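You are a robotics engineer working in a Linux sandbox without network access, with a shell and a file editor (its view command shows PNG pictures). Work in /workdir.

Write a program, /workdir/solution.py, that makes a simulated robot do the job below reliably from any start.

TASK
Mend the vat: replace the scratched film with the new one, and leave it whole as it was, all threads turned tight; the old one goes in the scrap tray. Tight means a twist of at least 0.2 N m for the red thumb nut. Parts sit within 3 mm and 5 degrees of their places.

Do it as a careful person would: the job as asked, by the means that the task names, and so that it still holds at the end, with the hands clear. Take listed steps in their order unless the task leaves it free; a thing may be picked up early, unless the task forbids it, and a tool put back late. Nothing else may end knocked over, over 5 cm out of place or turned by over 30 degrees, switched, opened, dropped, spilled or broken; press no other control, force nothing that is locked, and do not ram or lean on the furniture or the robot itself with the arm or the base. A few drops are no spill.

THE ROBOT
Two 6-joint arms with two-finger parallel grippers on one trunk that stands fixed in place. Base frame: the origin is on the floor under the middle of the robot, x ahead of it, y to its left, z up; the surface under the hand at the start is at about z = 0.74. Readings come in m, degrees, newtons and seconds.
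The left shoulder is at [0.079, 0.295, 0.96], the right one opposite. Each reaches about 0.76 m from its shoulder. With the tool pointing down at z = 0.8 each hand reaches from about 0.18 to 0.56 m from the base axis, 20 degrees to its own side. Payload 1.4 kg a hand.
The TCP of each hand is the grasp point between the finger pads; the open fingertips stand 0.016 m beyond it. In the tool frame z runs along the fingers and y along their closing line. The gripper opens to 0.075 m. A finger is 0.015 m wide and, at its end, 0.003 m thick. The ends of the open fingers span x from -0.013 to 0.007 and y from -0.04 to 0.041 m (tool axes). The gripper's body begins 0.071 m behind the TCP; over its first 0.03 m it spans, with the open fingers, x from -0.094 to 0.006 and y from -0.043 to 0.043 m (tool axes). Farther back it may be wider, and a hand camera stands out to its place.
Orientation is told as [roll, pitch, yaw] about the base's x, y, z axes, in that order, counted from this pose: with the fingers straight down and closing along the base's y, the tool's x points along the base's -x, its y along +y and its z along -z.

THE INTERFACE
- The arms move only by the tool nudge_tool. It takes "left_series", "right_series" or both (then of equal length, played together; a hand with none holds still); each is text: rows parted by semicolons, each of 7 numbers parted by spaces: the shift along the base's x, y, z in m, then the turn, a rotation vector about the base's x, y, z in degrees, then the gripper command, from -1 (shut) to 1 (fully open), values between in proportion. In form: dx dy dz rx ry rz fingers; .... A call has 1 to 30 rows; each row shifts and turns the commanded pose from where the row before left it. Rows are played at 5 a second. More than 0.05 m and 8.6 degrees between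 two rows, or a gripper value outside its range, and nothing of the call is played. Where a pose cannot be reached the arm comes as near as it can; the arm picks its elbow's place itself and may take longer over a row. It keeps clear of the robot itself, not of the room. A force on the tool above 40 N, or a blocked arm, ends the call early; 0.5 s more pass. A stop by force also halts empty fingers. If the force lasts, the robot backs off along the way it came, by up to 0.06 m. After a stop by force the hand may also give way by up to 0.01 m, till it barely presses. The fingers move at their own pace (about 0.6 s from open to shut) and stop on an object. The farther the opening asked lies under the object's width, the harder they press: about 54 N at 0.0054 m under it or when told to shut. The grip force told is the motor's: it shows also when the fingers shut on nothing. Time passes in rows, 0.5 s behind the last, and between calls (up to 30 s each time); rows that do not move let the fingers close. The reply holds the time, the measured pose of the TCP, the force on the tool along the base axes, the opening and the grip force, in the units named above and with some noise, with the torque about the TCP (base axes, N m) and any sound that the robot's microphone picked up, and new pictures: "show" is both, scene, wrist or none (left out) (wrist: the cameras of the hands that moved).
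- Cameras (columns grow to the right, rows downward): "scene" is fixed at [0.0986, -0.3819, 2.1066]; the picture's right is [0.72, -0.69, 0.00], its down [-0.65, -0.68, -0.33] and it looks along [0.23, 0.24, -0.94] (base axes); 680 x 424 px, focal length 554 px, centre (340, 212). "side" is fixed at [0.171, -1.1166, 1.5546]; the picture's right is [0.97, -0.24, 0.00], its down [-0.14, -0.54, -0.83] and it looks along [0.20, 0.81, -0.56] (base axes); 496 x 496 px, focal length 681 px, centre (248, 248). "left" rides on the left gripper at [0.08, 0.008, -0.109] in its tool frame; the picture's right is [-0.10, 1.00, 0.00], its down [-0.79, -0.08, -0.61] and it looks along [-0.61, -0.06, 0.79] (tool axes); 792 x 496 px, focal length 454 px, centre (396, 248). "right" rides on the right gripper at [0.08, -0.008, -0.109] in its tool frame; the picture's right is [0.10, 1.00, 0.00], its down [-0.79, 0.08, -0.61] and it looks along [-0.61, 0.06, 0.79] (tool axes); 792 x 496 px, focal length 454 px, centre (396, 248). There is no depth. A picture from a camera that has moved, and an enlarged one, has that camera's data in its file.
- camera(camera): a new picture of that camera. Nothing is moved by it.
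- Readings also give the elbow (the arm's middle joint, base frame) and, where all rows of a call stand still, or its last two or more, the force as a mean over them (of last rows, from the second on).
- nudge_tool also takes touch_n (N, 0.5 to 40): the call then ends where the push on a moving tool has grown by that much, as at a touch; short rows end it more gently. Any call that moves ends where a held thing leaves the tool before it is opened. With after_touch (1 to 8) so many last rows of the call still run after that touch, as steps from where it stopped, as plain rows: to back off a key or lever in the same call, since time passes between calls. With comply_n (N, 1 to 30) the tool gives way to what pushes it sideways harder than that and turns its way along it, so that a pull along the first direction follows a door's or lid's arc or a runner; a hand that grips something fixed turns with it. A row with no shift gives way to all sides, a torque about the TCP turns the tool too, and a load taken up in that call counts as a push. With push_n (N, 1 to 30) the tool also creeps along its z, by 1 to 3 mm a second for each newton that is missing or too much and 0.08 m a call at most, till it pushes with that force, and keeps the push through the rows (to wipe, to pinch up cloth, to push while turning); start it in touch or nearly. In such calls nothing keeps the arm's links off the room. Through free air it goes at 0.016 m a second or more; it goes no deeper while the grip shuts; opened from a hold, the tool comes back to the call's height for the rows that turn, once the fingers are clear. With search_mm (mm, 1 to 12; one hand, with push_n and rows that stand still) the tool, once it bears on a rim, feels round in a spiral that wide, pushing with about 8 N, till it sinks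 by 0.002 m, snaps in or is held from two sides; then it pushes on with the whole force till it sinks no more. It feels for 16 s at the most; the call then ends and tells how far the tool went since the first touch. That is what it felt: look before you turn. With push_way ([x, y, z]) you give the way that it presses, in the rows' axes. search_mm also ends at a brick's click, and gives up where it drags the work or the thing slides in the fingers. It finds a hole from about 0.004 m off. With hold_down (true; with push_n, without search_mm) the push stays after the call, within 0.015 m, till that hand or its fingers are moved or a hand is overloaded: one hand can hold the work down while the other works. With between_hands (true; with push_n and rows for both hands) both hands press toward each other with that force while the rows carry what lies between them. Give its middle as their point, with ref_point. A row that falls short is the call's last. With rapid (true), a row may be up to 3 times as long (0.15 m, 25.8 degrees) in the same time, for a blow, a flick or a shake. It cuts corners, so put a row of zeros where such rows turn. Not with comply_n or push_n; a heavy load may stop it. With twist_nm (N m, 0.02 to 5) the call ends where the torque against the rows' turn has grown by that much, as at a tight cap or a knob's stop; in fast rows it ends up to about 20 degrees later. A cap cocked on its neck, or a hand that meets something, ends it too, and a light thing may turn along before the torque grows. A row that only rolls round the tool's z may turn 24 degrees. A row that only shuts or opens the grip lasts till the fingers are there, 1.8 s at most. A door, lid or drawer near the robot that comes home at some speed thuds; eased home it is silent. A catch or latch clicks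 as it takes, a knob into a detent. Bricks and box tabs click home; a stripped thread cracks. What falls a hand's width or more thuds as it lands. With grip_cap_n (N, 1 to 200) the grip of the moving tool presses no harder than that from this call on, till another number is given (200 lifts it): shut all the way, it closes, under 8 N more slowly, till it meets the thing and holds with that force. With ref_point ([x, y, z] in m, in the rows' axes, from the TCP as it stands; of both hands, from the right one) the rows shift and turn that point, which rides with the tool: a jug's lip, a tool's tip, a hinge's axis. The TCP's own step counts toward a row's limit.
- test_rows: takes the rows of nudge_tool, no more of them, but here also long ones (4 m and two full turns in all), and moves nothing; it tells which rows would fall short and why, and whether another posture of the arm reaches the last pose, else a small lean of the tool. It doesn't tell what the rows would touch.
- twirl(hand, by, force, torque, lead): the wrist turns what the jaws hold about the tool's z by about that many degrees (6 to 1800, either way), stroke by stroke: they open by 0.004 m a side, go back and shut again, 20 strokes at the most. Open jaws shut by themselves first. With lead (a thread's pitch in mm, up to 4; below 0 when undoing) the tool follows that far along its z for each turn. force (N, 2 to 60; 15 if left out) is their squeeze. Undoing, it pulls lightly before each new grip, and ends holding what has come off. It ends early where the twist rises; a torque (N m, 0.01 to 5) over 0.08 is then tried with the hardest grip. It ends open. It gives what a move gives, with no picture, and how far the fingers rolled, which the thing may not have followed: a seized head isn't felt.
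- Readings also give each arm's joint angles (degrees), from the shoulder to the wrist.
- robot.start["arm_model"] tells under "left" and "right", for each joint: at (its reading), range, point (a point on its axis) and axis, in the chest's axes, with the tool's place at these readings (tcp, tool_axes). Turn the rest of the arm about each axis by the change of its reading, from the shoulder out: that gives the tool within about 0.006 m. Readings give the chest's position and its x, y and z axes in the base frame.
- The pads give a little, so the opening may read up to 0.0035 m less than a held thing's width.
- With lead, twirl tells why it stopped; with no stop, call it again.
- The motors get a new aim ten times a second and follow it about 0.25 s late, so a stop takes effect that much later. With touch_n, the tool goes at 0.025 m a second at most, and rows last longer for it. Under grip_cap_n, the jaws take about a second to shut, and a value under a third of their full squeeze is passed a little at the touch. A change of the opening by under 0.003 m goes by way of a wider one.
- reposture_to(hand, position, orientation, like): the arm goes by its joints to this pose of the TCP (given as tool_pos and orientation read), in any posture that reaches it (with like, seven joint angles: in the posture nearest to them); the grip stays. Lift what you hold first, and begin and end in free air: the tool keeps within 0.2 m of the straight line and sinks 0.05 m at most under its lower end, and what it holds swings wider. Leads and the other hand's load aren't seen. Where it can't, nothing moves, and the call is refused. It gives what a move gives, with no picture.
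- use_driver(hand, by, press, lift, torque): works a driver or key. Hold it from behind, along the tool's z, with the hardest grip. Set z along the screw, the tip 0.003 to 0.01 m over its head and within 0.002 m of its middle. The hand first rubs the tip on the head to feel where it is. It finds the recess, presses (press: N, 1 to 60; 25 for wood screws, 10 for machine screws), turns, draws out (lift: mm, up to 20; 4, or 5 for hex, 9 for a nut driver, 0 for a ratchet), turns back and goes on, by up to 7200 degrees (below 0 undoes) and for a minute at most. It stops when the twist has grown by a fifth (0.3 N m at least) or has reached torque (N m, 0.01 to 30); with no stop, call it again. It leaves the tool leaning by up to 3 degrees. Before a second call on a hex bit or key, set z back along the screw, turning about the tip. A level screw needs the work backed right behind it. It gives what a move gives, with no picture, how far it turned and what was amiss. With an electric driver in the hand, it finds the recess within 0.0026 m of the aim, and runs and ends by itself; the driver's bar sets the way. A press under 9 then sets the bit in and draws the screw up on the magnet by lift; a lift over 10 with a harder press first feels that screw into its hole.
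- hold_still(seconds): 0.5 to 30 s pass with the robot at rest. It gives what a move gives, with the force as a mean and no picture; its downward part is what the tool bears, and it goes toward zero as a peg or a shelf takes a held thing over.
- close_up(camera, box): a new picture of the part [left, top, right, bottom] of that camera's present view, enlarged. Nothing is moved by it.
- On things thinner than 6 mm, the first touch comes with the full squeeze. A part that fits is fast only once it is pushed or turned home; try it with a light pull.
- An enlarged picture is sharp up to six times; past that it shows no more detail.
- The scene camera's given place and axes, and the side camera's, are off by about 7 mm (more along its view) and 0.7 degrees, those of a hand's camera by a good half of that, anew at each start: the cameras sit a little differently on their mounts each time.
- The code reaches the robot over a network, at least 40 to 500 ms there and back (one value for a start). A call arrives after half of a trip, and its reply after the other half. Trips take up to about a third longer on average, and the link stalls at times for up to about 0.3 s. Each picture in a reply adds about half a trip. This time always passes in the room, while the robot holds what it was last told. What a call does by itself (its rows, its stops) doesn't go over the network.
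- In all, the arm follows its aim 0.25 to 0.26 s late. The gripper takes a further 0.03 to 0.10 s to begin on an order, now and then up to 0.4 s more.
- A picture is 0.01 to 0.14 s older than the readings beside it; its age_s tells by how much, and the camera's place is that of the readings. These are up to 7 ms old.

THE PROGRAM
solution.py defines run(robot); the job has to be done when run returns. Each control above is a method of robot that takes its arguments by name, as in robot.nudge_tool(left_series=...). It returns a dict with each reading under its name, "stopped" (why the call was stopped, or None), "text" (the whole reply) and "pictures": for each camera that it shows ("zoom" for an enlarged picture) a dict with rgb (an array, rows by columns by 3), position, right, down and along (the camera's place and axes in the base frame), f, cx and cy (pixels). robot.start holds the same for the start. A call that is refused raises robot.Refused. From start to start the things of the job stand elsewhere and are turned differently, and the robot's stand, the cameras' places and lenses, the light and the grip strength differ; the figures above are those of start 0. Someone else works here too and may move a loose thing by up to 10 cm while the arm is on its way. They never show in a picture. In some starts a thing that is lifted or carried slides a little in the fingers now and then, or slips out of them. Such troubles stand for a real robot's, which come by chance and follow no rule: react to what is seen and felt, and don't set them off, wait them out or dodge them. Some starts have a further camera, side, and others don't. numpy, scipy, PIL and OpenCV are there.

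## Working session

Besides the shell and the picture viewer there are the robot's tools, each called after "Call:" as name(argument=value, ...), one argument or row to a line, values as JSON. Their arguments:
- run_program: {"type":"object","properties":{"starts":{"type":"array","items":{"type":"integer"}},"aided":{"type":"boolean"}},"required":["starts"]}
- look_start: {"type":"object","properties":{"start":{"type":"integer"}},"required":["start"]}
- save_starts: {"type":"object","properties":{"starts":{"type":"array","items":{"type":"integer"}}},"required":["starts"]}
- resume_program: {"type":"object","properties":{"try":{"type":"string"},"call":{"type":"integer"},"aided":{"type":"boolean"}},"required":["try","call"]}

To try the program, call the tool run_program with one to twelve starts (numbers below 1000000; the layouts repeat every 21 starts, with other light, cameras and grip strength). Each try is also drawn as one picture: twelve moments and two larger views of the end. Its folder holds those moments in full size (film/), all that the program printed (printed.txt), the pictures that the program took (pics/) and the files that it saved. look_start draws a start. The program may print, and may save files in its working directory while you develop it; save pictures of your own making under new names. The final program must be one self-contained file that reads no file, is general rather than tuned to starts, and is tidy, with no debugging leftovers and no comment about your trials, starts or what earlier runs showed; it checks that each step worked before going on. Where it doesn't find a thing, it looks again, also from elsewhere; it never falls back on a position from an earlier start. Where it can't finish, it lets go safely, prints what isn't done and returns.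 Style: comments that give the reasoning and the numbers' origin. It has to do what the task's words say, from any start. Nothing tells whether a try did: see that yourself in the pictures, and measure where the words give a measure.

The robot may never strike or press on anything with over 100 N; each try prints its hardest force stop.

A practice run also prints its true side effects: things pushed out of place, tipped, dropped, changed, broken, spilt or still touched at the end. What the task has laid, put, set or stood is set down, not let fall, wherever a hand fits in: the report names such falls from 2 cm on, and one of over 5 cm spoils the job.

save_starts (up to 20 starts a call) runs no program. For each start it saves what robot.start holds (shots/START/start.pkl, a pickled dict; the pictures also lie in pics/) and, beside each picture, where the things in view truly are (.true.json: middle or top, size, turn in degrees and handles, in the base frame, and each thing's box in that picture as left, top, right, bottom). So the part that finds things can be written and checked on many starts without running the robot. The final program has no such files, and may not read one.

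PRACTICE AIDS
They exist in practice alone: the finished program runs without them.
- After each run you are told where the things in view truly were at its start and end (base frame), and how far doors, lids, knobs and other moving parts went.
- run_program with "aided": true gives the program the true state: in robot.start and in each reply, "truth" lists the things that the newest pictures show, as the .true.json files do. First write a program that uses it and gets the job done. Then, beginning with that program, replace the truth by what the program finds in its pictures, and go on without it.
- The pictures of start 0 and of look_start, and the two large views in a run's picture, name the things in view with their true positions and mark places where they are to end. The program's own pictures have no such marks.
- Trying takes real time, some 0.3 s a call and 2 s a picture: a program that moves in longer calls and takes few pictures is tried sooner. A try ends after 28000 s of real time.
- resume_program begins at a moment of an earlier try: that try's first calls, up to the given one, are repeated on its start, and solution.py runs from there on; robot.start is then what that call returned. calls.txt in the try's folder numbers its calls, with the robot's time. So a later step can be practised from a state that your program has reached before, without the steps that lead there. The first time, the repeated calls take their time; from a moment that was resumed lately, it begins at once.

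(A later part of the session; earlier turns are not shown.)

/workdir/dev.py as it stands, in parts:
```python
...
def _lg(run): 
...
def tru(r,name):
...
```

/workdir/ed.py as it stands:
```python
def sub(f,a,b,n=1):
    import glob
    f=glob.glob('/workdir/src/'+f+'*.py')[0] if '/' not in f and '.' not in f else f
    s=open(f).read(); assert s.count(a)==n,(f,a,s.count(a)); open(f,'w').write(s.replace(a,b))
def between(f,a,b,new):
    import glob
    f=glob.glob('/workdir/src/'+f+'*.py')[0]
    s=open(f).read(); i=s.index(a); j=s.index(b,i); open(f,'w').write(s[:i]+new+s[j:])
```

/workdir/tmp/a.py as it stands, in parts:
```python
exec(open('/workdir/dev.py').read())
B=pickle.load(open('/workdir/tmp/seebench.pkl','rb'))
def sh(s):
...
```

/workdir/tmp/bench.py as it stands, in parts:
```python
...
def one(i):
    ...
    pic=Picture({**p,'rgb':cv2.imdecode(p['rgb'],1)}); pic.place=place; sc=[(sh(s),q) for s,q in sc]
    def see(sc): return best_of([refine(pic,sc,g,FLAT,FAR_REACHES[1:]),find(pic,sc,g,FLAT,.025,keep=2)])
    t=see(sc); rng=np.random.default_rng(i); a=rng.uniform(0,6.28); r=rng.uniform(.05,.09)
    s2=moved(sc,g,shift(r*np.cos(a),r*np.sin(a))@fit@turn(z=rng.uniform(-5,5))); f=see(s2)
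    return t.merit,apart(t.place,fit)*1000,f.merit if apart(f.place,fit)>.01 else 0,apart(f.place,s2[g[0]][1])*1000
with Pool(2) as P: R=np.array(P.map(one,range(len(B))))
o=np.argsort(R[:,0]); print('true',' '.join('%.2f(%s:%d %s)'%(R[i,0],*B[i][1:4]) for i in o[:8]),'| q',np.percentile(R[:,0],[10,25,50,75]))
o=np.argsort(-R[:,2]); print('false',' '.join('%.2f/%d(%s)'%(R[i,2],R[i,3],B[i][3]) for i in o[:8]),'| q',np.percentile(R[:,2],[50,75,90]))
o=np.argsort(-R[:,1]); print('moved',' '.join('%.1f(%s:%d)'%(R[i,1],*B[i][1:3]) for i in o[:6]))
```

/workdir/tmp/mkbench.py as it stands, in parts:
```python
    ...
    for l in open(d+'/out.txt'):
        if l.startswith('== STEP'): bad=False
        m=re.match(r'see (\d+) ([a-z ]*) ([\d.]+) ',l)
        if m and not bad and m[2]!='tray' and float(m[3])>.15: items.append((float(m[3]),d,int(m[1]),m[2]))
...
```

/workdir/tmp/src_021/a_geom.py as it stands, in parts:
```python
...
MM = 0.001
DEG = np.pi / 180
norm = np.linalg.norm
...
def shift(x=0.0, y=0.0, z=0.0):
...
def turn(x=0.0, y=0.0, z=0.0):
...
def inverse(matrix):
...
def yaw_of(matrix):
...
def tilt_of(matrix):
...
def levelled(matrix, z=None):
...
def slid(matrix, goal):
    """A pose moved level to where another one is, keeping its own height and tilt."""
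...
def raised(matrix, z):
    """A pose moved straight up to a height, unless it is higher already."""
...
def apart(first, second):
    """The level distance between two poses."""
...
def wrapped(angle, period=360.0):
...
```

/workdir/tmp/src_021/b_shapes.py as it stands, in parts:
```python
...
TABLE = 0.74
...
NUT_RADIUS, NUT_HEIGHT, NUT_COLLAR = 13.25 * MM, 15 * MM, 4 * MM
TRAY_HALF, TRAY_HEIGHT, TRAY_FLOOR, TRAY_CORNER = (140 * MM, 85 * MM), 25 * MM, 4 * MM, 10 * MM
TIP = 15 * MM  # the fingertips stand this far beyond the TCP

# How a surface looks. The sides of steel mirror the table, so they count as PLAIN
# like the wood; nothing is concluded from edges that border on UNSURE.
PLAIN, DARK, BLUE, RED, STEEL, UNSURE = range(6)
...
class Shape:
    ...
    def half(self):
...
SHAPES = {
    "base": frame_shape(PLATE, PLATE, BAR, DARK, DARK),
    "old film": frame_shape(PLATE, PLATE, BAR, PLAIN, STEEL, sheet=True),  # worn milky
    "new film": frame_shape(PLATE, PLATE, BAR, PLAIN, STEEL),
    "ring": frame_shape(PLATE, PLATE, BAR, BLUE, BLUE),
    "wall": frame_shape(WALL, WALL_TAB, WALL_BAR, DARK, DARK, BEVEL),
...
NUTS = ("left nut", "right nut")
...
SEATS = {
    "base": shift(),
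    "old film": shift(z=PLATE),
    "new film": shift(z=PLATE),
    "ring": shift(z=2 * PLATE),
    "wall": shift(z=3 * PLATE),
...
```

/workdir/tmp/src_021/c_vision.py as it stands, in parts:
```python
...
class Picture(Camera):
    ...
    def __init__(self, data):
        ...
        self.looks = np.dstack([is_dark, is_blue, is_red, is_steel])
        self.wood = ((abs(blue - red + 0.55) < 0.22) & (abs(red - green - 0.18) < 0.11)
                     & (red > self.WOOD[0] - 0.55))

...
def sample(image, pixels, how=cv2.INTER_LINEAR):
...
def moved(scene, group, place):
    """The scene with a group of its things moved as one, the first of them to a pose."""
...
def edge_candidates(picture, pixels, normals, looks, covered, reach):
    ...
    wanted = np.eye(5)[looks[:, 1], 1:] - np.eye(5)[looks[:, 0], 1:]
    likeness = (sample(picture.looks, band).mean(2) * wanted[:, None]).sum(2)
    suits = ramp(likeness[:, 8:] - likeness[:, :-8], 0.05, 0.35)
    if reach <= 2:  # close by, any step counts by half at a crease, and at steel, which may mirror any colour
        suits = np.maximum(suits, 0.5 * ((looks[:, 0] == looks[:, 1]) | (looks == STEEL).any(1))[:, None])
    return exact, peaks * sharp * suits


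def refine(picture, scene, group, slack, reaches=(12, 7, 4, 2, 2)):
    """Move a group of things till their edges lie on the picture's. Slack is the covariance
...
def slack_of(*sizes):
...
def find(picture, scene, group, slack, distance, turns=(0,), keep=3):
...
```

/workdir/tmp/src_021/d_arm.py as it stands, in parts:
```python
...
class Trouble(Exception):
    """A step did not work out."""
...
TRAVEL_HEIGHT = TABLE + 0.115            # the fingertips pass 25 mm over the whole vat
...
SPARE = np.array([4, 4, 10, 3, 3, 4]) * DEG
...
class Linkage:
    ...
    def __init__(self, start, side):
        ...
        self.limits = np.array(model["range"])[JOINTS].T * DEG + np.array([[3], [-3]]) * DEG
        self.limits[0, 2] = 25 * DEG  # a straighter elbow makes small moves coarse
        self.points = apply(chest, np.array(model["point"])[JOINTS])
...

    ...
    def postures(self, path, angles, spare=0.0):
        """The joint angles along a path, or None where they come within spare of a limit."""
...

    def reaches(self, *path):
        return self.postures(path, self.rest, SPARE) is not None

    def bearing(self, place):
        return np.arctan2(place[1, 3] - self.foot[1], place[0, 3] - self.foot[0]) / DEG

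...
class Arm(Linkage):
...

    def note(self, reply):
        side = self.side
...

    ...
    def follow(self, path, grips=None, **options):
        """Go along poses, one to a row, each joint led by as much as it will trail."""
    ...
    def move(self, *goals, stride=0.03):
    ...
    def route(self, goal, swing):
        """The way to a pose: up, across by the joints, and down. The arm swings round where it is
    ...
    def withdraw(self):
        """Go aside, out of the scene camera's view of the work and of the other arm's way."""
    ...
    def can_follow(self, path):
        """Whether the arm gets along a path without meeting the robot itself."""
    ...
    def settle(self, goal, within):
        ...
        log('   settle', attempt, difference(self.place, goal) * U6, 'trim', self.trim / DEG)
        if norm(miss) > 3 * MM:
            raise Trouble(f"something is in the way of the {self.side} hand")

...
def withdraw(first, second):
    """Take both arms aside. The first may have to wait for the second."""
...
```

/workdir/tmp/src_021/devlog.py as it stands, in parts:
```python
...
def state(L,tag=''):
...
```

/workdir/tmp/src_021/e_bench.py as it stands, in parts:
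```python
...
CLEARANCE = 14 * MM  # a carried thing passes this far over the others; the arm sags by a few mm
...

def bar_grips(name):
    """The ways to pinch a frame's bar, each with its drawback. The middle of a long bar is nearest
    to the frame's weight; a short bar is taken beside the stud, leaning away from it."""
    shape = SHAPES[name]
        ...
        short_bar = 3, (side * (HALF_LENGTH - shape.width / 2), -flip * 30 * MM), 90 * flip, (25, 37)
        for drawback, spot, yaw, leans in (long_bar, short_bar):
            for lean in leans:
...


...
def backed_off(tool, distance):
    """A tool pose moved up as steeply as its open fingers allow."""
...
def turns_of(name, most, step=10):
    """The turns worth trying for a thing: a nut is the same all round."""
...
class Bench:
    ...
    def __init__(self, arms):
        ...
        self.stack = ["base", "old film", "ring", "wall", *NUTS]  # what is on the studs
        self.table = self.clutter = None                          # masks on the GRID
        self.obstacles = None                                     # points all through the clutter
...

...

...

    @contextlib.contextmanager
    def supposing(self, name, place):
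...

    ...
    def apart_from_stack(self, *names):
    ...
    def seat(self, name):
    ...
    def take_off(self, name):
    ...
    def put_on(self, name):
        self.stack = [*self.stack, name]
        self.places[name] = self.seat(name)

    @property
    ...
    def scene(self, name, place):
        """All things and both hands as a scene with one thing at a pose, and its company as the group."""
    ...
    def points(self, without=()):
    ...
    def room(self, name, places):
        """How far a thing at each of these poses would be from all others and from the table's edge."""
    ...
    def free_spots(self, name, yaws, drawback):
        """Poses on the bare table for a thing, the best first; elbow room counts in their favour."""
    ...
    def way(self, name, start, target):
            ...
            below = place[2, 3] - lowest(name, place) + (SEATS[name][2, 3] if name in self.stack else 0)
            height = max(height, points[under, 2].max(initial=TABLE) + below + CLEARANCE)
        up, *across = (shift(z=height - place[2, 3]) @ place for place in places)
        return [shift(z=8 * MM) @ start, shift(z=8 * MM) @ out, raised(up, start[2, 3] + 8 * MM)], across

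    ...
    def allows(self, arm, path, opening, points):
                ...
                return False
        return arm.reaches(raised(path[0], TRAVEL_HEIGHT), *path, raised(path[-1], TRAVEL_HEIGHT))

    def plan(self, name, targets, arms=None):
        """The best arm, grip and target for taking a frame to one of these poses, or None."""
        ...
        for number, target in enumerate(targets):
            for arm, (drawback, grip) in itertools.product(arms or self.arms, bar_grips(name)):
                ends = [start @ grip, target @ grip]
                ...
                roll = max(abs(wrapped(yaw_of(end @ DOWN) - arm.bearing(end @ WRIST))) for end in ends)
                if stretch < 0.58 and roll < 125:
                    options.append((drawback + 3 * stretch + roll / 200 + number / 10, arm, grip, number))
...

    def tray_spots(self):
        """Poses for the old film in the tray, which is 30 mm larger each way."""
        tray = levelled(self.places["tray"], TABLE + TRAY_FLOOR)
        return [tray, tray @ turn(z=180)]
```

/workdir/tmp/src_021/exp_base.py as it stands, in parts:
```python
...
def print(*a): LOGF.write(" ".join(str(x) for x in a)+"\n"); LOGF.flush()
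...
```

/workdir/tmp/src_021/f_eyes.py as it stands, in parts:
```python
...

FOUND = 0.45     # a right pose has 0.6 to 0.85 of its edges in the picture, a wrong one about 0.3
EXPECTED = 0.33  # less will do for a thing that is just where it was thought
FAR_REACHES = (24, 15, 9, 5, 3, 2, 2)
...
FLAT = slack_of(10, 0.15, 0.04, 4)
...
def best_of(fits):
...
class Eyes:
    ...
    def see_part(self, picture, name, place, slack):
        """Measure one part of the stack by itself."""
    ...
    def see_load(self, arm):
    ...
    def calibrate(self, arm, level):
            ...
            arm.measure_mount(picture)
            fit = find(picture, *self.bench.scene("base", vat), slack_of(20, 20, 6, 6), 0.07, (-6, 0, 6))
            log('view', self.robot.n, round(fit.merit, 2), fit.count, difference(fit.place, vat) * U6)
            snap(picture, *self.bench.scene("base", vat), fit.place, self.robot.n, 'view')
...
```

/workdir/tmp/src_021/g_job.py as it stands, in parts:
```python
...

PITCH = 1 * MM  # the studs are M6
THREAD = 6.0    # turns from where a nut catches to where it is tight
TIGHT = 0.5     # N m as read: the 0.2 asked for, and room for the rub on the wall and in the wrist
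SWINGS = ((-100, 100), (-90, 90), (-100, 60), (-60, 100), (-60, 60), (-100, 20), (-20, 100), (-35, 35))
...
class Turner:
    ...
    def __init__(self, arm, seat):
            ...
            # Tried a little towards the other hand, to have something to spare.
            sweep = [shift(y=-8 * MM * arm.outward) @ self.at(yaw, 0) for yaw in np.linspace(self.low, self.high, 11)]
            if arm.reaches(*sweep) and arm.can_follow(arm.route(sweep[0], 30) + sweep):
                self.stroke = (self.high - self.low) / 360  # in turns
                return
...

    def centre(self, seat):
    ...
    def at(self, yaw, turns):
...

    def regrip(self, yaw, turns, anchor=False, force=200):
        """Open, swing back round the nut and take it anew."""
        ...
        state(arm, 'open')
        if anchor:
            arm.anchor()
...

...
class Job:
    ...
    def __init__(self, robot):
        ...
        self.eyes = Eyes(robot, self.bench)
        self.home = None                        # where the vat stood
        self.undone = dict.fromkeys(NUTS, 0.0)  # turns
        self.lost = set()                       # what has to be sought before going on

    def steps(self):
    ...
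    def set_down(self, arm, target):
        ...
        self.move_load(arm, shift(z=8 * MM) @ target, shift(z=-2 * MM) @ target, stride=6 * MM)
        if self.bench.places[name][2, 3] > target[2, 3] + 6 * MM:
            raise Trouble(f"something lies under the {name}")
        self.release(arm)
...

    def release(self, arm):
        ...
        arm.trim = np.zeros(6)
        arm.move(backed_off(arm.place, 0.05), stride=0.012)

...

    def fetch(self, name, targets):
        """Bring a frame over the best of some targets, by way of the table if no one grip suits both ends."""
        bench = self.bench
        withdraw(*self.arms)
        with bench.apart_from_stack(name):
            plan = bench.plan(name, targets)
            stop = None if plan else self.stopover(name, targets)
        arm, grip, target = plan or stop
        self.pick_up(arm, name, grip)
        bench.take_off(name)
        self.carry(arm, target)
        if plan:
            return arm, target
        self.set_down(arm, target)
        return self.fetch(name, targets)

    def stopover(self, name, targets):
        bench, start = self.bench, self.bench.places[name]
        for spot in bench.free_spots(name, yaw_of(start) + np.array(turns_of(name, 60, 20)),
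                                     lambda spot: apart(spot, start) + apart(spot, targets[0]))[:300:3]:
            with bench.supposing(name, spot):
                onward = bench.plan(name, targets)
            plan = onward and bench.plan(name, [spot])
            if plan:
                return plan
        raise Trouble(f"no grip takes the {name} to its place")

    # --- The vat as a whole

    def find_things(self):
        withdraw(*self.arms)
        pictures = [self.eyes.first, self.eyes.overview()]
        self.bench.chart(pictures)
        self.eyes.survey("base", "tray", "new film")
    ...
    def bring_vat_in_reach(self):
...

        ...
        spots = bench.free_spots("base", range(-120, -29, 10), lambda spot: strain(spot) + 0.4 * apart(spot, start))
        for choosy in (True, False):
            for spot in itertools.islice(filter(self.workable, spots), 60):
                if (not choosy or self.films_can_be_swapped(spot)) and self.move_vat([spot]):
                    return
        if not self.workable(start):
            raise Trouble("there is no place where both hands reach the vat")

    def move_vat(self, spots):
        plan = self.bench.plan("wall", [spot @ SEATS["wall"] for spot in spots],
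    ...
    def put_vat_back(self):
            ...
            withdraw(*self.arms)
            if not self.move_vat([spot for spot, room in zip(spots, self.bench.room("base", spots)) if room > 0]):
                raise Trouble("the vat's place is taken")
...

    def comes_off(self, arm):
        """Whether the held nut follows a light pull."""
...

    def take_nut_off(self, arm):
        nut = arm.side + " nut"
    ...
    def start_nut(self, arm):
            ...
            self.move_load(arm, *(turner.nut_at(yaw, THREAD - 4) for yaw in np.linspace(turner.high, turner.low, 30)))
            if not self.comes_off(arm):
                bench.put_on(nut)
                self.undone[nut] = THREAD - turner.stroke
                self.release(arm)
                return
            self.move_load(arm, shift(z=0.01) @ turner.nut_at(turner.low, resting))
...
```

View /workdir/tmp/m.png

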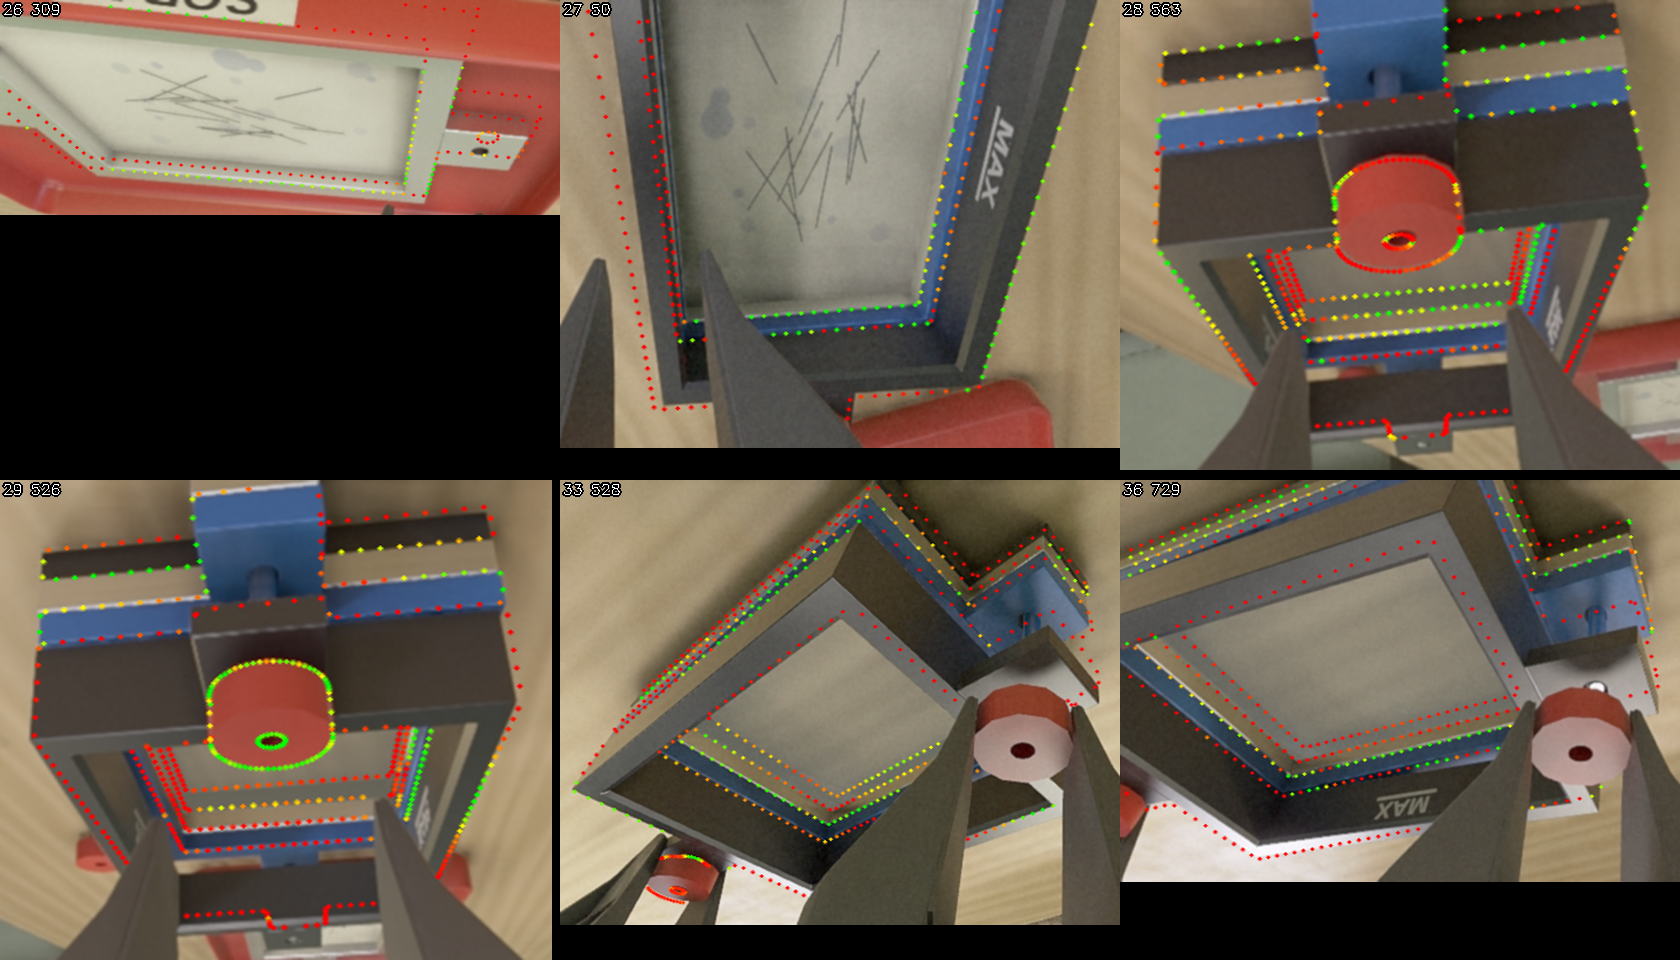

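```bash
cd /workdir; export OMP_NUM_THREADS=1 OPENBLAS_NUM_THREADS=1
python3 - <<'E'
from ed import *
sub('tmp/mkbench.py',"        if l.startswith('== STEP'): bad=False\n","        if l.startswith('== STEP'): bad='/020_' in d and int(l.split()[2])>11\n")
sub('tmp/bench.py',"    def see(sc): return best_of([refine(pic,sc,g,FLAT,FAR_REACHES[1:]),find(pic,sc,g,FLAT,.025,keep=2)])\n","""    def see(sc):
        f=best_of([refine(pic,sc,g,FLAT,FAR_REACHES[1:]),find(pic,sc,g,FLAT,.025,keep=2)])
        if f.merit<FOUND:
            l=refine(pic,moved(sc,g,f.place),g,slack_of(5,3,.7,2),FAR_REACHES[1:])
            if l.merit>max(FOUND,f.merit+.15): f=l
        return f
""")
E
python3 tmp/mkbench.py; python3 tmp/bench.py
cat > tmp/v1.py <<'E'
_s=open('/workdir/src/c_vision.py').read()
_s=_s.replace("""        self.wood = (""","""        self.tones = self.looks + np.dstack([-.7*red, .7*(blue-red), 0*red, 0*red])
        self.wood = (""").replace("likeness = (sample(picture.looks, band)","likeness = (sample(picture.tones, band)")
exec(_s)
E
cat > tmp/v2.py <<'E'
_s=open('/workdir/src/c_vision.py').read()
_s=_s.replace("0.5 * ((looks[:, 0] == looks[:, 1]) | (looks == STEEL).any(1))[:, None]","0.5")
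exec(_s)
E
for v in v1 v2; do echo $v; python3 tmp/bench.py tmp/$v.py; done
```

```text
583 [0.25, 0.3, 0.34, 0.35, 0.37, 0.38, 0.39, 0.4, 0.41, 0.42, 0.42, 0.44, 0.44, 0.45, 0.46, 0.46, 0.47, 0.47, 0.47, 0.48, 0.48, 0.48, 0.48, 0.49]
true 0.25(55:347 base) 0.28(26:309 old film) 0.28(58:466 base) 0.33(61:459 base) 0.34(55:300 base) 0.34(56:426 base) 0.35(43:295 base) 0.35(50:442 base) | q [0.38 0.44 0.48 0.67]
false 0.66/38(base) 0.50/27(old film) 0.47/29(base) 0.42/26(ring) 0.37/31(base) 0.32/24(base) 0.32/25(wall) 0.32/26(old film) | q [0.1  0.16 0.28]
moved 6.0(27:362) 5.3(27:298) 5.2(27:50) 1.3(35:397) 1.2(26:289) 1.2(35:238)
v1
true 0.28(26:309 old film) 0.31(58:466 base) 0.35(55:300 base) 0.39(43:295 base) 0.39(61:459 base) 0.42(55:575 base) 0.42(56:426 base) 0.43(55:559 base) | q [0.44 0.47 0.53 0.68]
false 0.69/40(base) 0.50/29(base) 0.50/27(old film) 0.48/38(wall) 0.42/26(ring) 0.39/25(wall) 0.37/32(base) 0.36/36(wall) | q [0.11 0.16 0.3 ]
moved 6.0(27:362) 5.8(55:347) 5.3(27:298) 5.2(27:50) 1.2(26:289) 0.9(29:56)
v2
true 0.26(55:347 base) 0.28(26:309 old film) 0.33(58:466 base) 0.34(55:300 base) 0.35(43:295 base) 0.40(56:426 base) 0.41(55:532 base) 0.42(61:427 base) | q [0.43 0.48 0.53 0.68]
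false 0.67/38(base) 0.50/39(wall) 0.50/27(old film) 0.49/29(base) 0.43/26(ring) 0.42/40(wall) 0.37/41(base) 0.37/31(base) | q [0.12 0.18 0.3 ]
moved 6.0(27:362) 5.3(27:50) 5.3(27:298) 1.3(35:397) 1.3(35:238) 1.2(26:289)
```

```bash
cd /workdir; sed -i "s/^B=pickle/exec(open('tmp\/v1.py').read()); B=pickle/; s/(('36',729),.*('28',563))/(('58',466),('55',300),('43',295),('61',459),('56',426),('55',575))/" tmp/a.py; python3 tmp/a.py
```

```text
(no output)
```

View /workdir/tmp/m.png

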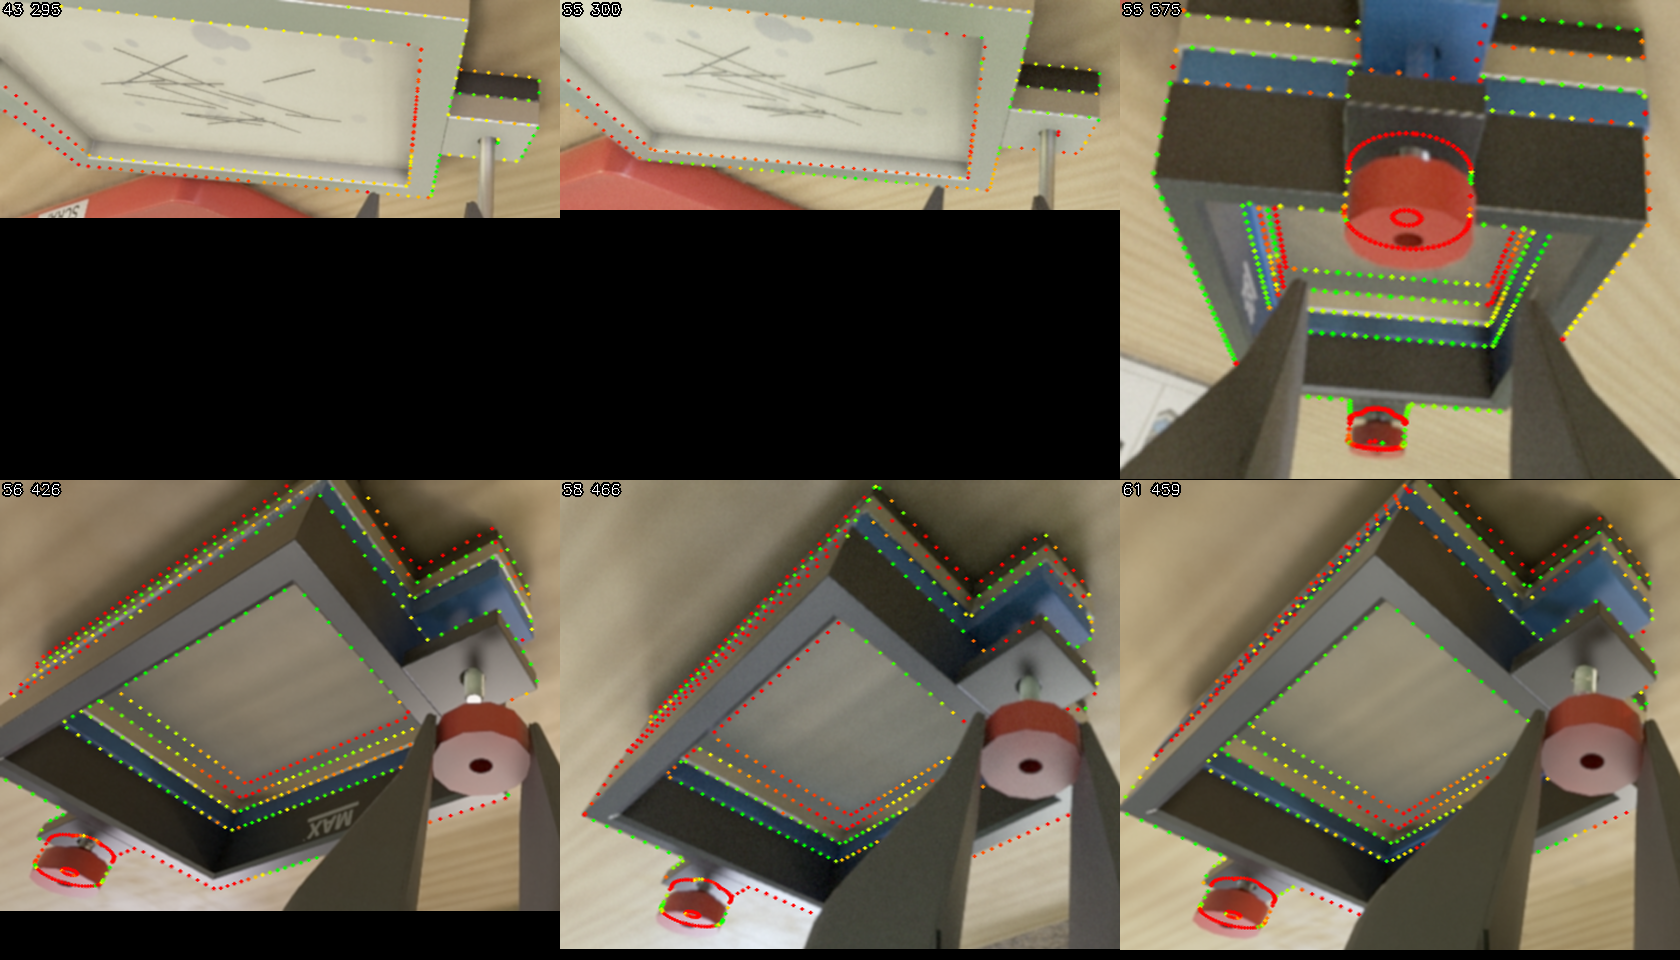

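```bash
cd /workdir; export OMP_NUM_THREADS=1 OPENBLAS_NUM_THREADS=1
python3 - <<'E'
from ed import *
# --- vision
sub('c_',"""        self.wood = (""","""        # Shade or glare may hide a look, yet across an edge the dark side stays the darker, the blue one the bluer.
        self.tones = self.looks.copy()
        self.tones[..., :2] += 0.7 * np.dstack([-red, blue - red])
        self.wood = (""")
sub('c_',"likeness = (sample(picture.looks, band)","likeness = (sample(picture.tones, band)")
# --- nuts' heights
sub('g_','''PITCH = 1 * MM  # the studs are M6
THREAD = 6.0    # turns from where a nut catches to where it is tight
TIGHT = 0.5     # N m''','''TIGHT = 0.5  # N m''')
sub('b_',"TIP = 15 * MM  # the fingertips stand this far beyond the TCP\n","""TIP = 15 * MM   # the fingertips stand this far beyond the TCP
PITCH = 1 * MM  # the studs are M6
THREAD = 6.0    # turns from where a nut catches to where it is tight
""")
sub('e_',"""        self.table = self.clutter = None  ""","""        self.undone = dict.fromkeys(NUTS, 0.0)                    # turns short of tight
        self.table = self.clutter = None  """)
between('e_','    def note(self','    @contextlib','''    def sitting(self, name):
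        """A part's pose on the base, with a nut as high as it is undone."""
        return SEATS[name] @ shift(z=np.clip(self.undone.get(name, 0), 0, THREAD) * PITCH)

    def note(self, name, place):
        if name in self.stack:
            self.places.update({part: place @ inverse(self.sitting(name)) @ self.sitting(part) for part in self.stack})
        else:
            self.places[name] = place

''')
sub('e_','''        self.places[name] = self.seat(name)
''','''        self.note("base", self.places["base"])
''')
sub('g_','''        self.home = None                        # where the vat stood
        self.undone = dict.fromkeys(NUTS, 0.0)  # turns
        self.lost = set()                       # what has to be sought before going on
''','''        self.home = None   # where the vat stood
        self.lost = set()  # what has to be sought before going on
''')
s=open('src/g_job.py').read().replace('self.undone','self.bench.undone'); open('src/g_job.py','w').write(s)
sub('g_','''        rise = shift(z=min(self.bench.undone[nut], THREAD + 0.5) * PITCH)
        place = self.eyes.see_part(picture, nut, rise @ self.bench.seat(nut), slack_of(1, 0.2, 0.1, 0.1))
        turner.centre(inverse(rise) @ place)
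''','''        place = self.eyes.see_part(picture, nut, self.bench.places[nut], slack_of(1, 0.2, 0.1, 0.1))
        turner.centre(slid(self.bench.seat(nut), place))
''')
sub('tmp/bench.py',"o=np.argsort(-R[:,1])","print('false near',np.sort(R[R[:,3]<8,2])[::-1][:10])\no=np.argsort(-R[:,1])")
E
python3 tmp/bench.py; python3 tmp/merits.py 021 0.5 | cut -c1-150 | head -40
cat > tmp/leans.py <<'E'
exec(open('/workdir/dev.py').read())
for d in sorted(glob.glob(f'/workdir/runs/{sys.argv[1]}_start*')):
    L=_lg(d); o=[]
    for l in open(d+'/out.txt'):
        w=l.split()
        if len(w)>4 and w[3]=='took' and 'nut' not in l and float(w[-1])<.02:
            r=L[int(w[0])][3]; side='left' if w[2]=='l' else 'right'
            R=Rotation.from_euler('xyz',r[side+'_orientation'],degrees=True).as_matrix(); name=l.split('took ')[1].split(' miss')[0]; t=tru(r,name)
            short=t and abs(wrapped(yaw_of(R)-t['yaw'],180))>45
            o.append(f"{name[:3]}:{w[2]}{tilt_of(R):.0f}{'S' if short else ''}")
    print(d[-2:],*o)
E
python3 tmp/leans.py 02[01]
```

```text
true 0.28(26:309 old film) 0.31(58:466 base) 0.35(55:300 base) 0.39(43:295 base) 0.39(61:459 base) 0.42(55:575 base) 0.42(56:426 base) 0.43(55:559 base) | q [0.44 0.47 0.53 0.68]
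false 0.69/40(base) 0.50/29(base) 0.50/27(old film) 0.48/38(wall) 0.42/26(ring) 0.39/25(wall) 0.37/32(base) 0.36/36(wall) | q [0.11 0.16 0.3 ]
false near [0.2  0.17 0.15 0.13 0.12 0.12 0.11 0.1  0.1  0.1 ]
moved 6.0(27:362) 5.8(55:347) 5.3(27:298) 5.2(27:50) 1.2(26:289) 0.9(29:56)
load new film 0 n 17 med 0.54 0.47(44:321) 0.5(61:342) 0.5(62:367)
load old film 0 n 9 med 0.54 0.31(55:308) 0.37(56:283) 0.44(43:304)
load right nut 0 n 18 med 0.62 0.33(58:223) 0.39(62:254) 0.42(56:426)
load ring 0 n 24 med 0.76 0.35(43:363) 0.7(62:459) 0.71(55:451)
load wall 0 n 21 med 0.7 0.46(61:270) 0.58(61:397) 0.63(59:247)
see base 9 n 9 med 0.68 0.34(55:300) 0.35(43:295) 0.62(56:275)
see base 10 n 24 med 0.58 0.25(55:347) 0.4(56:319) 0.42(62:347)
see base 11 n 22 med 0.58 0.48(62:459) 0.49(56:344) 0.5(55:451)
see base 12 n 19 med 0.58 0.41(61:413) 0.44(55:519) 0.44(58:385)
see base 13 n 11 med 0.47 0.37(55:532) 0.39(44:416) 0.39(61:427)
see base 14 n 8 med 0.37 0.28(58:466) 0.33(61:459) 0.34(56:426)
see base 15 n 21 med 0.49 0.37(55:575) 0.38(62:569) 0.39(61:478)
see base 16 n 19 med 0.48 0.4(61:535) 0.42(55:622) 0.46(56:497)
see base 17 n 21 med 0.57 0.47(44:593) 0.5(62:754) 0.51(44:582)
see base 18 n 12 med 0.57 0.41(44:633) 0.5(62:778) 0.52(55:731)
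see new film 0 n 9 med 0.63 0.1(59:310) 0.57(44:311) 0.62(56:298)
see old film 0 n 8 med 0.63 0.46(56:289) 0.56(43:310) 0.6(62:333)
see ring 0 n 18 med 0.68 0.49(43:282) 0.49(43:355) 0.53(59:274)
see tray 0 n 10 med 0.64 0.46(59:282) 0.47(61:305) 0.58(56:269)
see wall 0 n 20 med 0.62 0.47(59:253) 0.53(55:259) 0.53(55:485)
view  0 n 141 med 0.8 0.24(48:78) 0.63(55:28) 0.67(44:20)
22 wal:l18
26 wal:l2 wal:l13 rin:l2 old:r38S new:l2 rin:l3 wal:l13
27 wal:l5 wal:l0 rin:r20 old:r21 new:l1 rin:r20 wal:l1
28 wal:l2 wal:l2 rin:l2 old:r16 new:l2 new:l2 rin:l2 wal:l2
29 wal:l5 wal:l5 rin:l4 old:r15 new:l5 rin:l5 wal:l5
31 wal:l14
32 wal:l1 wal:l0 rin:r15 old:r15 new:l15 rin:r16 wal:l0
33 wal:l1 wal:l1 rin:r19 old:r19 new:l1 rin:r18 wal:l1
34 wal:l1
35 wal:l2 rin:r30 old:l29 new:l2 rin:r31 wal:l2
36 wal:l3 wal:l3 wal:l11 rin:l3 old:r15 new:l3 rin:l3 wal:l3
39 wal:l1 wal:l2 rin:l17 old:r4 new:l1 rin:l17 wal:l2
43 wal:l17 wal:l2 rin:l2 old:r37S new:l2 rin:l2 wal:l2 wal:l2
44 wal:l4 wal:l4 rin:r2 old:r2 new:l3 rin:r2 wal:l3 wal:l3
47 wal:l3
48 wal:l4
50 wal:l5 wal:l4 rin:l4 old:r15 new:l5 rin:l5 wal:l4 wal:l4
52 wal:l13 wal:l14 rin:l14
55 wal:l1 wal:l1 rin:l1 old:r36S new:l16 new:l1 rin:l15 wal:l1 wal:l1
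56 wal:l2 rin:l2 old:l29 new:l2 rin:l2 wal:l2
58 wal:l3 wal:l3 rin:l3 old:r15 new:l3 rin:l3 wal:l3
59 wal:l15 wal:r18 rin:r18 old:r18 new:l25S new:l36S new:r33 new:l16 new:r41S
61 wal:l4 wal:l4 rin:l4 old:r29 new:l4 rin:l4 wal:l4 wal:l4
62 wal:l3 wal:l3 rin:r29 old:r30 new:l14 rin:r30 wal:l2 wal:l2
```

```bash
cd /workdir; cat > tmp/a.py <<'E'
exec(open('/workdir/dev.py').read())
for d in ('020_start26','021_start43','021_start55','021_start56'):
    d='/workdir/runs/'+d; L=_lg(d); n=int([l for l in open(d+'/out.txt') if 'took old' in l][0].split()[0])
    print(d[-2:],[(tru(L[i][3],'old film') or {}).get('tilt') for i in range(n,n+8)],L[n][3]['right_finger_force'])
E
python3 tmp/a.py; grep -h -A3 "took old" runs/020_start26/out.txt runs/021_start43/out.txt | cut -c1-140; grep -h "^load 363" runs/021_start43/out.txt; grep -h "^load 223" runs/021_start58/out.txt;  grep -h "^load 283" runs/021_start56/out.txt; grep -h "^load.*nut" runs/021_start62/out.txt; grep -E "nut at|pull" runs/021_start62/out.txt | cut -c1-70
```

```text
26 [0, 2, 3, 3, 3, 1, 1, 0] 54.7
43 [0, 0, 1, 1, 1, 1, 1, 0] 57.2
55 [0, 0, 5, 5, 5, 3, 3, 0] 53.1
56 [0, 0, 0, 0, 0, 0, 0, 0] 0.0
299 636.7 r took old film miss [ 1. -0.9 1.3 -0.2 -0.2 -0.1] F [-0.2, -0.9, 1.4] tz 0.04 o 0.011
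300 640.3 r moved old film miss [ -4.6 -6.6 -10.6 -1.7 1. -0. ] F [-2.6, -4.4, -2.1] tz 0.02 o 0.011
301 646.2 r moved old film miss [-7. -0.8 -6.6 -0.4 1.9 -0. ] F [-1.4, -0.8, -1.3] tz -0.02 o 0.011
load 303 old film 0.42 0.46 346 [-0.94 1.9 -1.34 0.7 0.71 -0.34]
--
300 598.3 r took old film miss [ 0.2 0.1 0.4 -0. -0.2 -0.1] F [-0.4, -1.0, -0.2] tz -0.07 o 0.0111
301 601.5 r moved old film miss [-0.1 -0.3 -3.4 -0.3 0. -0.1] F [0.3, 0.4, -1.5] tz 0.03 o 0.0111
302 606.2 r moved old film miss [-1.2 1.5 -2.4 0.1 0.3 -0.2] F [0.5, 0.3, -1.4] tz 0.02 o 0.0111
load 304 old film 0.44 0.45 305 [-0.34 3.95 -1.27 0.78 0.09 -0.33]
load 363 ring 0.35 0.8 180 [-3.34 -0.73 -6.42 -3.24 -0.76 -0.07]
load 223 right nut 0.33 0.48 127 [ 2.79 0.06 2.33 -0.31 -1.17 -0.01]
load 283 old film 0.37 0.38 289 [ 0.04 -0.16 0.02 0.34 -0.14 -0.05]
load 155 left nut 0.67 0.69 120 [-1.25 -0. -0.34 -0.02 0.04 -0. ]
load 254 right nut 0.39 0.42 125 [ 1.38 0.06 0.47 -0. -0.01 -0. ]
load 521 left nut 0.7 0.71 117 [-0.01 -0.02 -0.28 0.01 0.01 0. ]
load 550 right nut 0.62 0.62 119 [-0.46 0.12 -0.17 0.02 0.01 0. ]
150 335.3 l pull 9.0 miss [ 1.7 1.3 1. 0.1 -0.3 0.2] F [1.0, -0.8, -0.
249 590.6 r pull 8.6 miss [ 1.7 -1.3 0.6 -0.1 0. -0.2] F [4.6, 3.2, 0.
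nut at [-0.56 -0.28 5.2 ]
527 1179.1 l pull 1.3 miss [-0.7 0.6 -6.7 0.4 0.4 0.3] F [-0.2, 0.4, -
nut at [-1.32 -0.6 5.05]
560 1251.8 r pull 0.4 miss [ 0.2 -1.1 -7.6 -0.2 0.1 0.2] F [1.2, 0.5, 
```

```bash
cd /workdir; python3 - <<'E'
from ed import *
# thresholds
between('f_','FOUND = 0.45','FAR_REACHES','''FOUND = 0.45     # a right pose has 0.5 to 0.85 of its edges in the picture, a wrong one about 0.3
EXPECTED = 0.27  # less will do just where a thing was thought: if it is gone, 0.2 at most show there
''')
# first view of an arm
sub('f_','''            fit = find(picture, *self.bench.scene("base", vat), slack_of(20, 20, 6, 6), 0.07, (-6, 0, 6))
''','''            # At first the arm may err by centimetres in height and by degrees in tilt.
            doubts = [] if views else [shift(z=0.02), shift(z=-0.02), turn(x=6), turn(x=-6), turn(y=6), turn(y=-6)]
            fit = best_of(find(picture, *self.bench.scene("base", vat @ doubt), slack_of(20, 20, 6, 6), 0.07, (-6, 0, 6))
                          for doubt in (shift(), *doubts))
''')
# trim
sub('d_','''        if norm(miss) > 3 * MM:
''','''        if not self.held or norm(miss) > 2 * within:  # no load's pull, then, but something it leans on
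            self.trim = np.zeros(6)
        if norm(miss) > 3 * MM:
''')
sub('d_',"self.limits[0, 2] = 25 * DEG","self.limits[0, 2] = 18 * DEG")
# way: room for a droop
sub('e_','''            height = max(height, points[under, 2].max(initial=TABLE) + below + CLEARANCE)
''','''            height = max(height, points[under, 2].max(initial=TABLE) + below + CLEARANCE)
        height += 4 * DEG * SHAPES[name].half[0]  # it may droop in the fingers
''')
# tray spots
between('e_','    def tray_spots','\n\n\n' if False else '        return [tray, tray','''    def tray_spots(self):
        """Poses for the old film in the tray, where it has 19 mm to spare all round: in the middle, or nearer."""
        tray = levelled(self.places["tray"], TABLE + TRAY_FLOOR)
''')
sub('e_',"        return [tray, tray @ turn(z=180)]","        return [shift(-nearer) @ tray @ turn(z=yaw) for nearer in (0, 8 * MM) for yaw in (0, 180)]")
# firm grips first
sub('e_','def bar_grips(name):','def bar_grips(name, firm):')
sub('e_','''    """The ways to pinch a frame's bar, each with its drawback. The middle of a long bar is nearest
    to the frame's weight; a short bar is taken beside the stud, leaning away from it."""''','''    """The ways to pinch a frame's bar, each with its drawback. The firm ones are at the middle of a long
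    bar, nearest to the frame's weight; a short bar is taken beside the stud, leaning away from it."""''')
sub('e_','in (long_bar, short_bar):','in [long_bar] if firm else [long_bar, short_bar]:')
sub('e_','def plan(self, name, targets, arms=None):','def plan(self, name, targets, firm=True):')
sub('e_','''            for arm, (drawback, grip) in itertools.product(arms or self.arms, bar_grips(name)):''','''            for arm, (drawback, grip) in itertools.product(self.arms, bar_grips(name, firm)):''')
E
grep -n "plan(" src/g_job.py
```

```text
259:            plan = bench.plan(name, targets)
275:                onward = bench.plan(name, targets)
276:            plan = onward and bench.plan(name, [spot])
310:            return bench.plan("old film", bench.tray_spots()) and bench.plan("new film", [bench.seat("new film")])
332:        plan = self.bench.plan("wall", [spot @ SEATS["wall"] for spot in spots],
371:            plan = self.bench.plan("wall", self.spots_aside("wall"))
```

```bash
cd /workdir; python3 - <<'E'
from ed import *
sub('e_','def plan(self, name, targets, firm=True):','def plan(self, name, targets, firm):')
sub('e_','if stretch < 0.58 and roll < 125:','if arm.measured and stretch < 0.59 and roll < 125:')
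between('g_','    def fetch(self','    # --- The vat as a whole','''    def fetch(self, name, targets):
        """Bring a frame over the best of some targets, by way of the table if no one grip suits both ends."""
        bench = self.bench
        for _ in range(3):
            withdraw(*self.arms)
            with bench.apart_from_stack(name):
                arm, grip, target = self.first_leg(name, targets)
            self.pick_up(arm, name, grip)
            bench.take_off(name)
            self.carry(arm, target)
            if any(target is wanted for wanted in targets):
                return arm, target
            self.eyes.see_load(arm)
            self.set_down(arm, target)
        raise Trouble(f"the {name} gets no nearer to its place")

    def first_leg(self, name, targets):
        """A plan that takes a frame to a target, or to a spot from where another one does."""
        bench, start = self.bench, self.bench.places[name]
        for firm in (True, False):
            plan = bench.plan(name, targets, firm)
            if plan:
                return plan
            for spot in bench.free_spots(name, yaw_of(start) + np.array(turns_of(name, 60, 20)),
                                         lambda spot: apart(spot, start) + apart(spot, targets[0]))[:450:3]:
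                with bench.supposing(name, spot):
                    onward = bench.plan(name, targets, firm)
                plan = onward and bench.plan(name, [spot], False)
                if plan:
                    return plan
        raise Trouble(f"no grip takes the {name} to its place")

''')
sub('g_','''            return bench.plan("old film", bench.tray_spots()) and bench.plan("new film", [bench.seat("new film")])''',
'''            return (bench.plan("old film", bench.tray_spots(), False)
                    and bench.plan("new film", [bench.seat("new film")], True))''')
sub('g_','''        plan = self.bench.plan("wall", [spot @ SEATS["wall"] for spot in spots],
                               [arm for arm in self.arms if arm.measured])''','''        plan = self.bench.plan("wall", [spot @ SEATS["wall"] for spot in spots], firm)''')
sub('g_','def move_vat(self, spots):','def move_vat(self, spots, firm):')
sub('g_','''        for choosy in (True, False):
            for spot in itertools.islice(filter(self.workable, spots), 60):
                if (not choosy or self.films_can_be_swapped(spot)) and self.move_vat([spot]):
                    return
''','''        spots = list(itertools.islice(filter(self.workable, spots), 60))
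        for choosy, firm in ((True, True), (False, True), (False, False)):
            for spot in spots:
                if (not choosy or self.films_can_be_swapped(spot)) and self.move_vat([spot], firm):
                    return
''')
sub('g_','self.bench.room("base", spots)) if room > 0]):','self.bench.room("base", spots)) if room > 0], False):')
sub('g_','self.bench.plan("wall", self.spots_aside("wall"))','self.bench.plan("wall", self.spots_aside("wall"), True)')
# set_down
sub('g_','''        if self.bench.places[name][2, 3] > target[2, 3] + 6 * MM:
''','''        short = self.bench.places[name][2, 3] - target[2, 3]
        if short > 2 * MM:  # stretched far out, the arm is held up by its friction
            self.move_load(arm, shift(z=-2 * MM - min(short, 6 * MM)) @ target, stride=3 * MM)
        if self.bench.places[name][2, 3] > target[2, 3] + 6 * MM:
''')
# pull test
between('g_','    def comes_off','    def take_nut_off','''    def comes_off(self, arm, pull):
        """Whether the held nut follows the hand up. Each mm that it doesn't pulls with about 0.4 N."""
        before, goal = arm.place[2, 3], arm.goal
        arm.move(raised(goal, before + pull), stride=2.5 * MM)
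        state(arm, 'pull %.1f' % ((arm.place[2, 3] - before) * 1000))
        if arm.place[2, 3] > before + pull / 2:
            return True
        arm.move(raised(goal, before), stride=4 * MM)
        return False

''')
sub('g_','''            if self.bench.undone[nut] > THREAD + 0.4 and self.comes_off(arm):
''','''            # Near the thread's end the fingers may open only on a nut that is still fast.
            if self.bench.undone[nut] > THREAD - 0.6 and self.comes_off(arm, 12 * MM):
''')
sub('g_','''            if not self.comes_off(arm):
                bench.put_on(nut)
                self.bench.undone[nut] = THREAD - turner.stroke
                self.release(arm)
''','''            if not self.comes_off(arm, 8 * MM):  # more would lift the vat
                bench.undone[nut] = THREAD - turner.stroke
                bench.put_on(nut)
                arm.held, arm.burden, arm.trim = None, 0.0, np.zeros(6)
                turner.swing_back(0, bench.undone[nut])
                self.release(arm)
''')
between('g_','    def regrip','        if anchor:','''    def swing_back(self, yaw, turns):
        """Open, and swing round the nut."""
        self.arm.follow([self.arm.goal] * 2 + self.sweep(yaw, turns), [2 * NUT_RADIUS + 10 * MM] * 11, rapid=True)
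        state(self.arm, 'open')

    def regrip(self, yaw, turns, anchor=False, force=200):
        arm = self.arm
        self.swing_back(yaw, turns)
''')
sub('g_','''            sweep = [shift(y=-8 * MM * arm.outward) @ self.at(yaw, 0) for yaw in np.linspace(self.low, self.high, 11)]
''','''            yaws = np.r_[0, self.low / 2, np.linspace(self.low, self.high, 11)]
            sweep = [shift(y=-8 * MM * arm.outward) @ self.at(yaw, THREAD) for yaw in yaws]
''')
E
grep -n "release" src/g_job.py
```

```text
144:                self.release(arm)
212:        self.release(arm)
218:    def release(self, arm):
258:        self.release(arm)
428:        self.release(arm)
508:        self.release(holder)
560:                self.release(arm)
583:        self.release(arm)
590:        self.release(holder)
```

```bash
cd /workdir; python3 - <<'E'
from ed import *
sub('g_','''                arm.held, arm.burden, arm.trim = None, 0.0, np.zeros(6)
                turner.swing_back(0, bench.undone[nut])
''','')
between('g_','    def swing_back','        if anchor:','''    def regrip(self, yaw, turns, anchor=False, force=200):
        """Open, swing back round the nut and take it anew."""
        arm = self.arm
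        arm.follow([arm.goal] * 2 + self.sweep(yaw, turns), [2 * NUT_RADIUS + 10 * MM] * 11, rapid=True)
        state(arm, 'open')
''')
between('g_','            yaws = np.r_[0','                self.stroke','''            sweep = [shift(y=-8 * MM * arm.outward) @ self.at(yaw, 0) for yaw in np.linspace(self.low, self.high, 11)]
            if arm.gets_through(*sweep) and arm.can_follow(arm.route(sweep[0], 30) + sweep):
''')
between('d_','    def reaches','    def bearing','''    def gets_through(self, *path):
        """Whether the arm can come down to a path, follow it, and go up again."""
        ends = [raised(place, TRAVEL_HEIGHT) for place in (path[0], path[-1])]
        return self.postures([ends[0], *path, ends[1]], self.rest, SPARE) is not None

''')
sub('e_','arm.reaches(raised(path[0], TRAVEL_HEIGHT), *path, raised(path[-1], TRAVEL_HEIGHT))','arm.gets_through(*path)')
sub('g_','arm.move(backed_off(arm.place, 0.05), stride=0.012)','arm.move(backed_off(arm.place, np.clip(TRAVEL_HEIGHT - arm.place[2, 3], 0.02, 0.05)), stride=0.012)')
E
grep -n "reaches(" src/*.py | head
```

```text
(no output)
```

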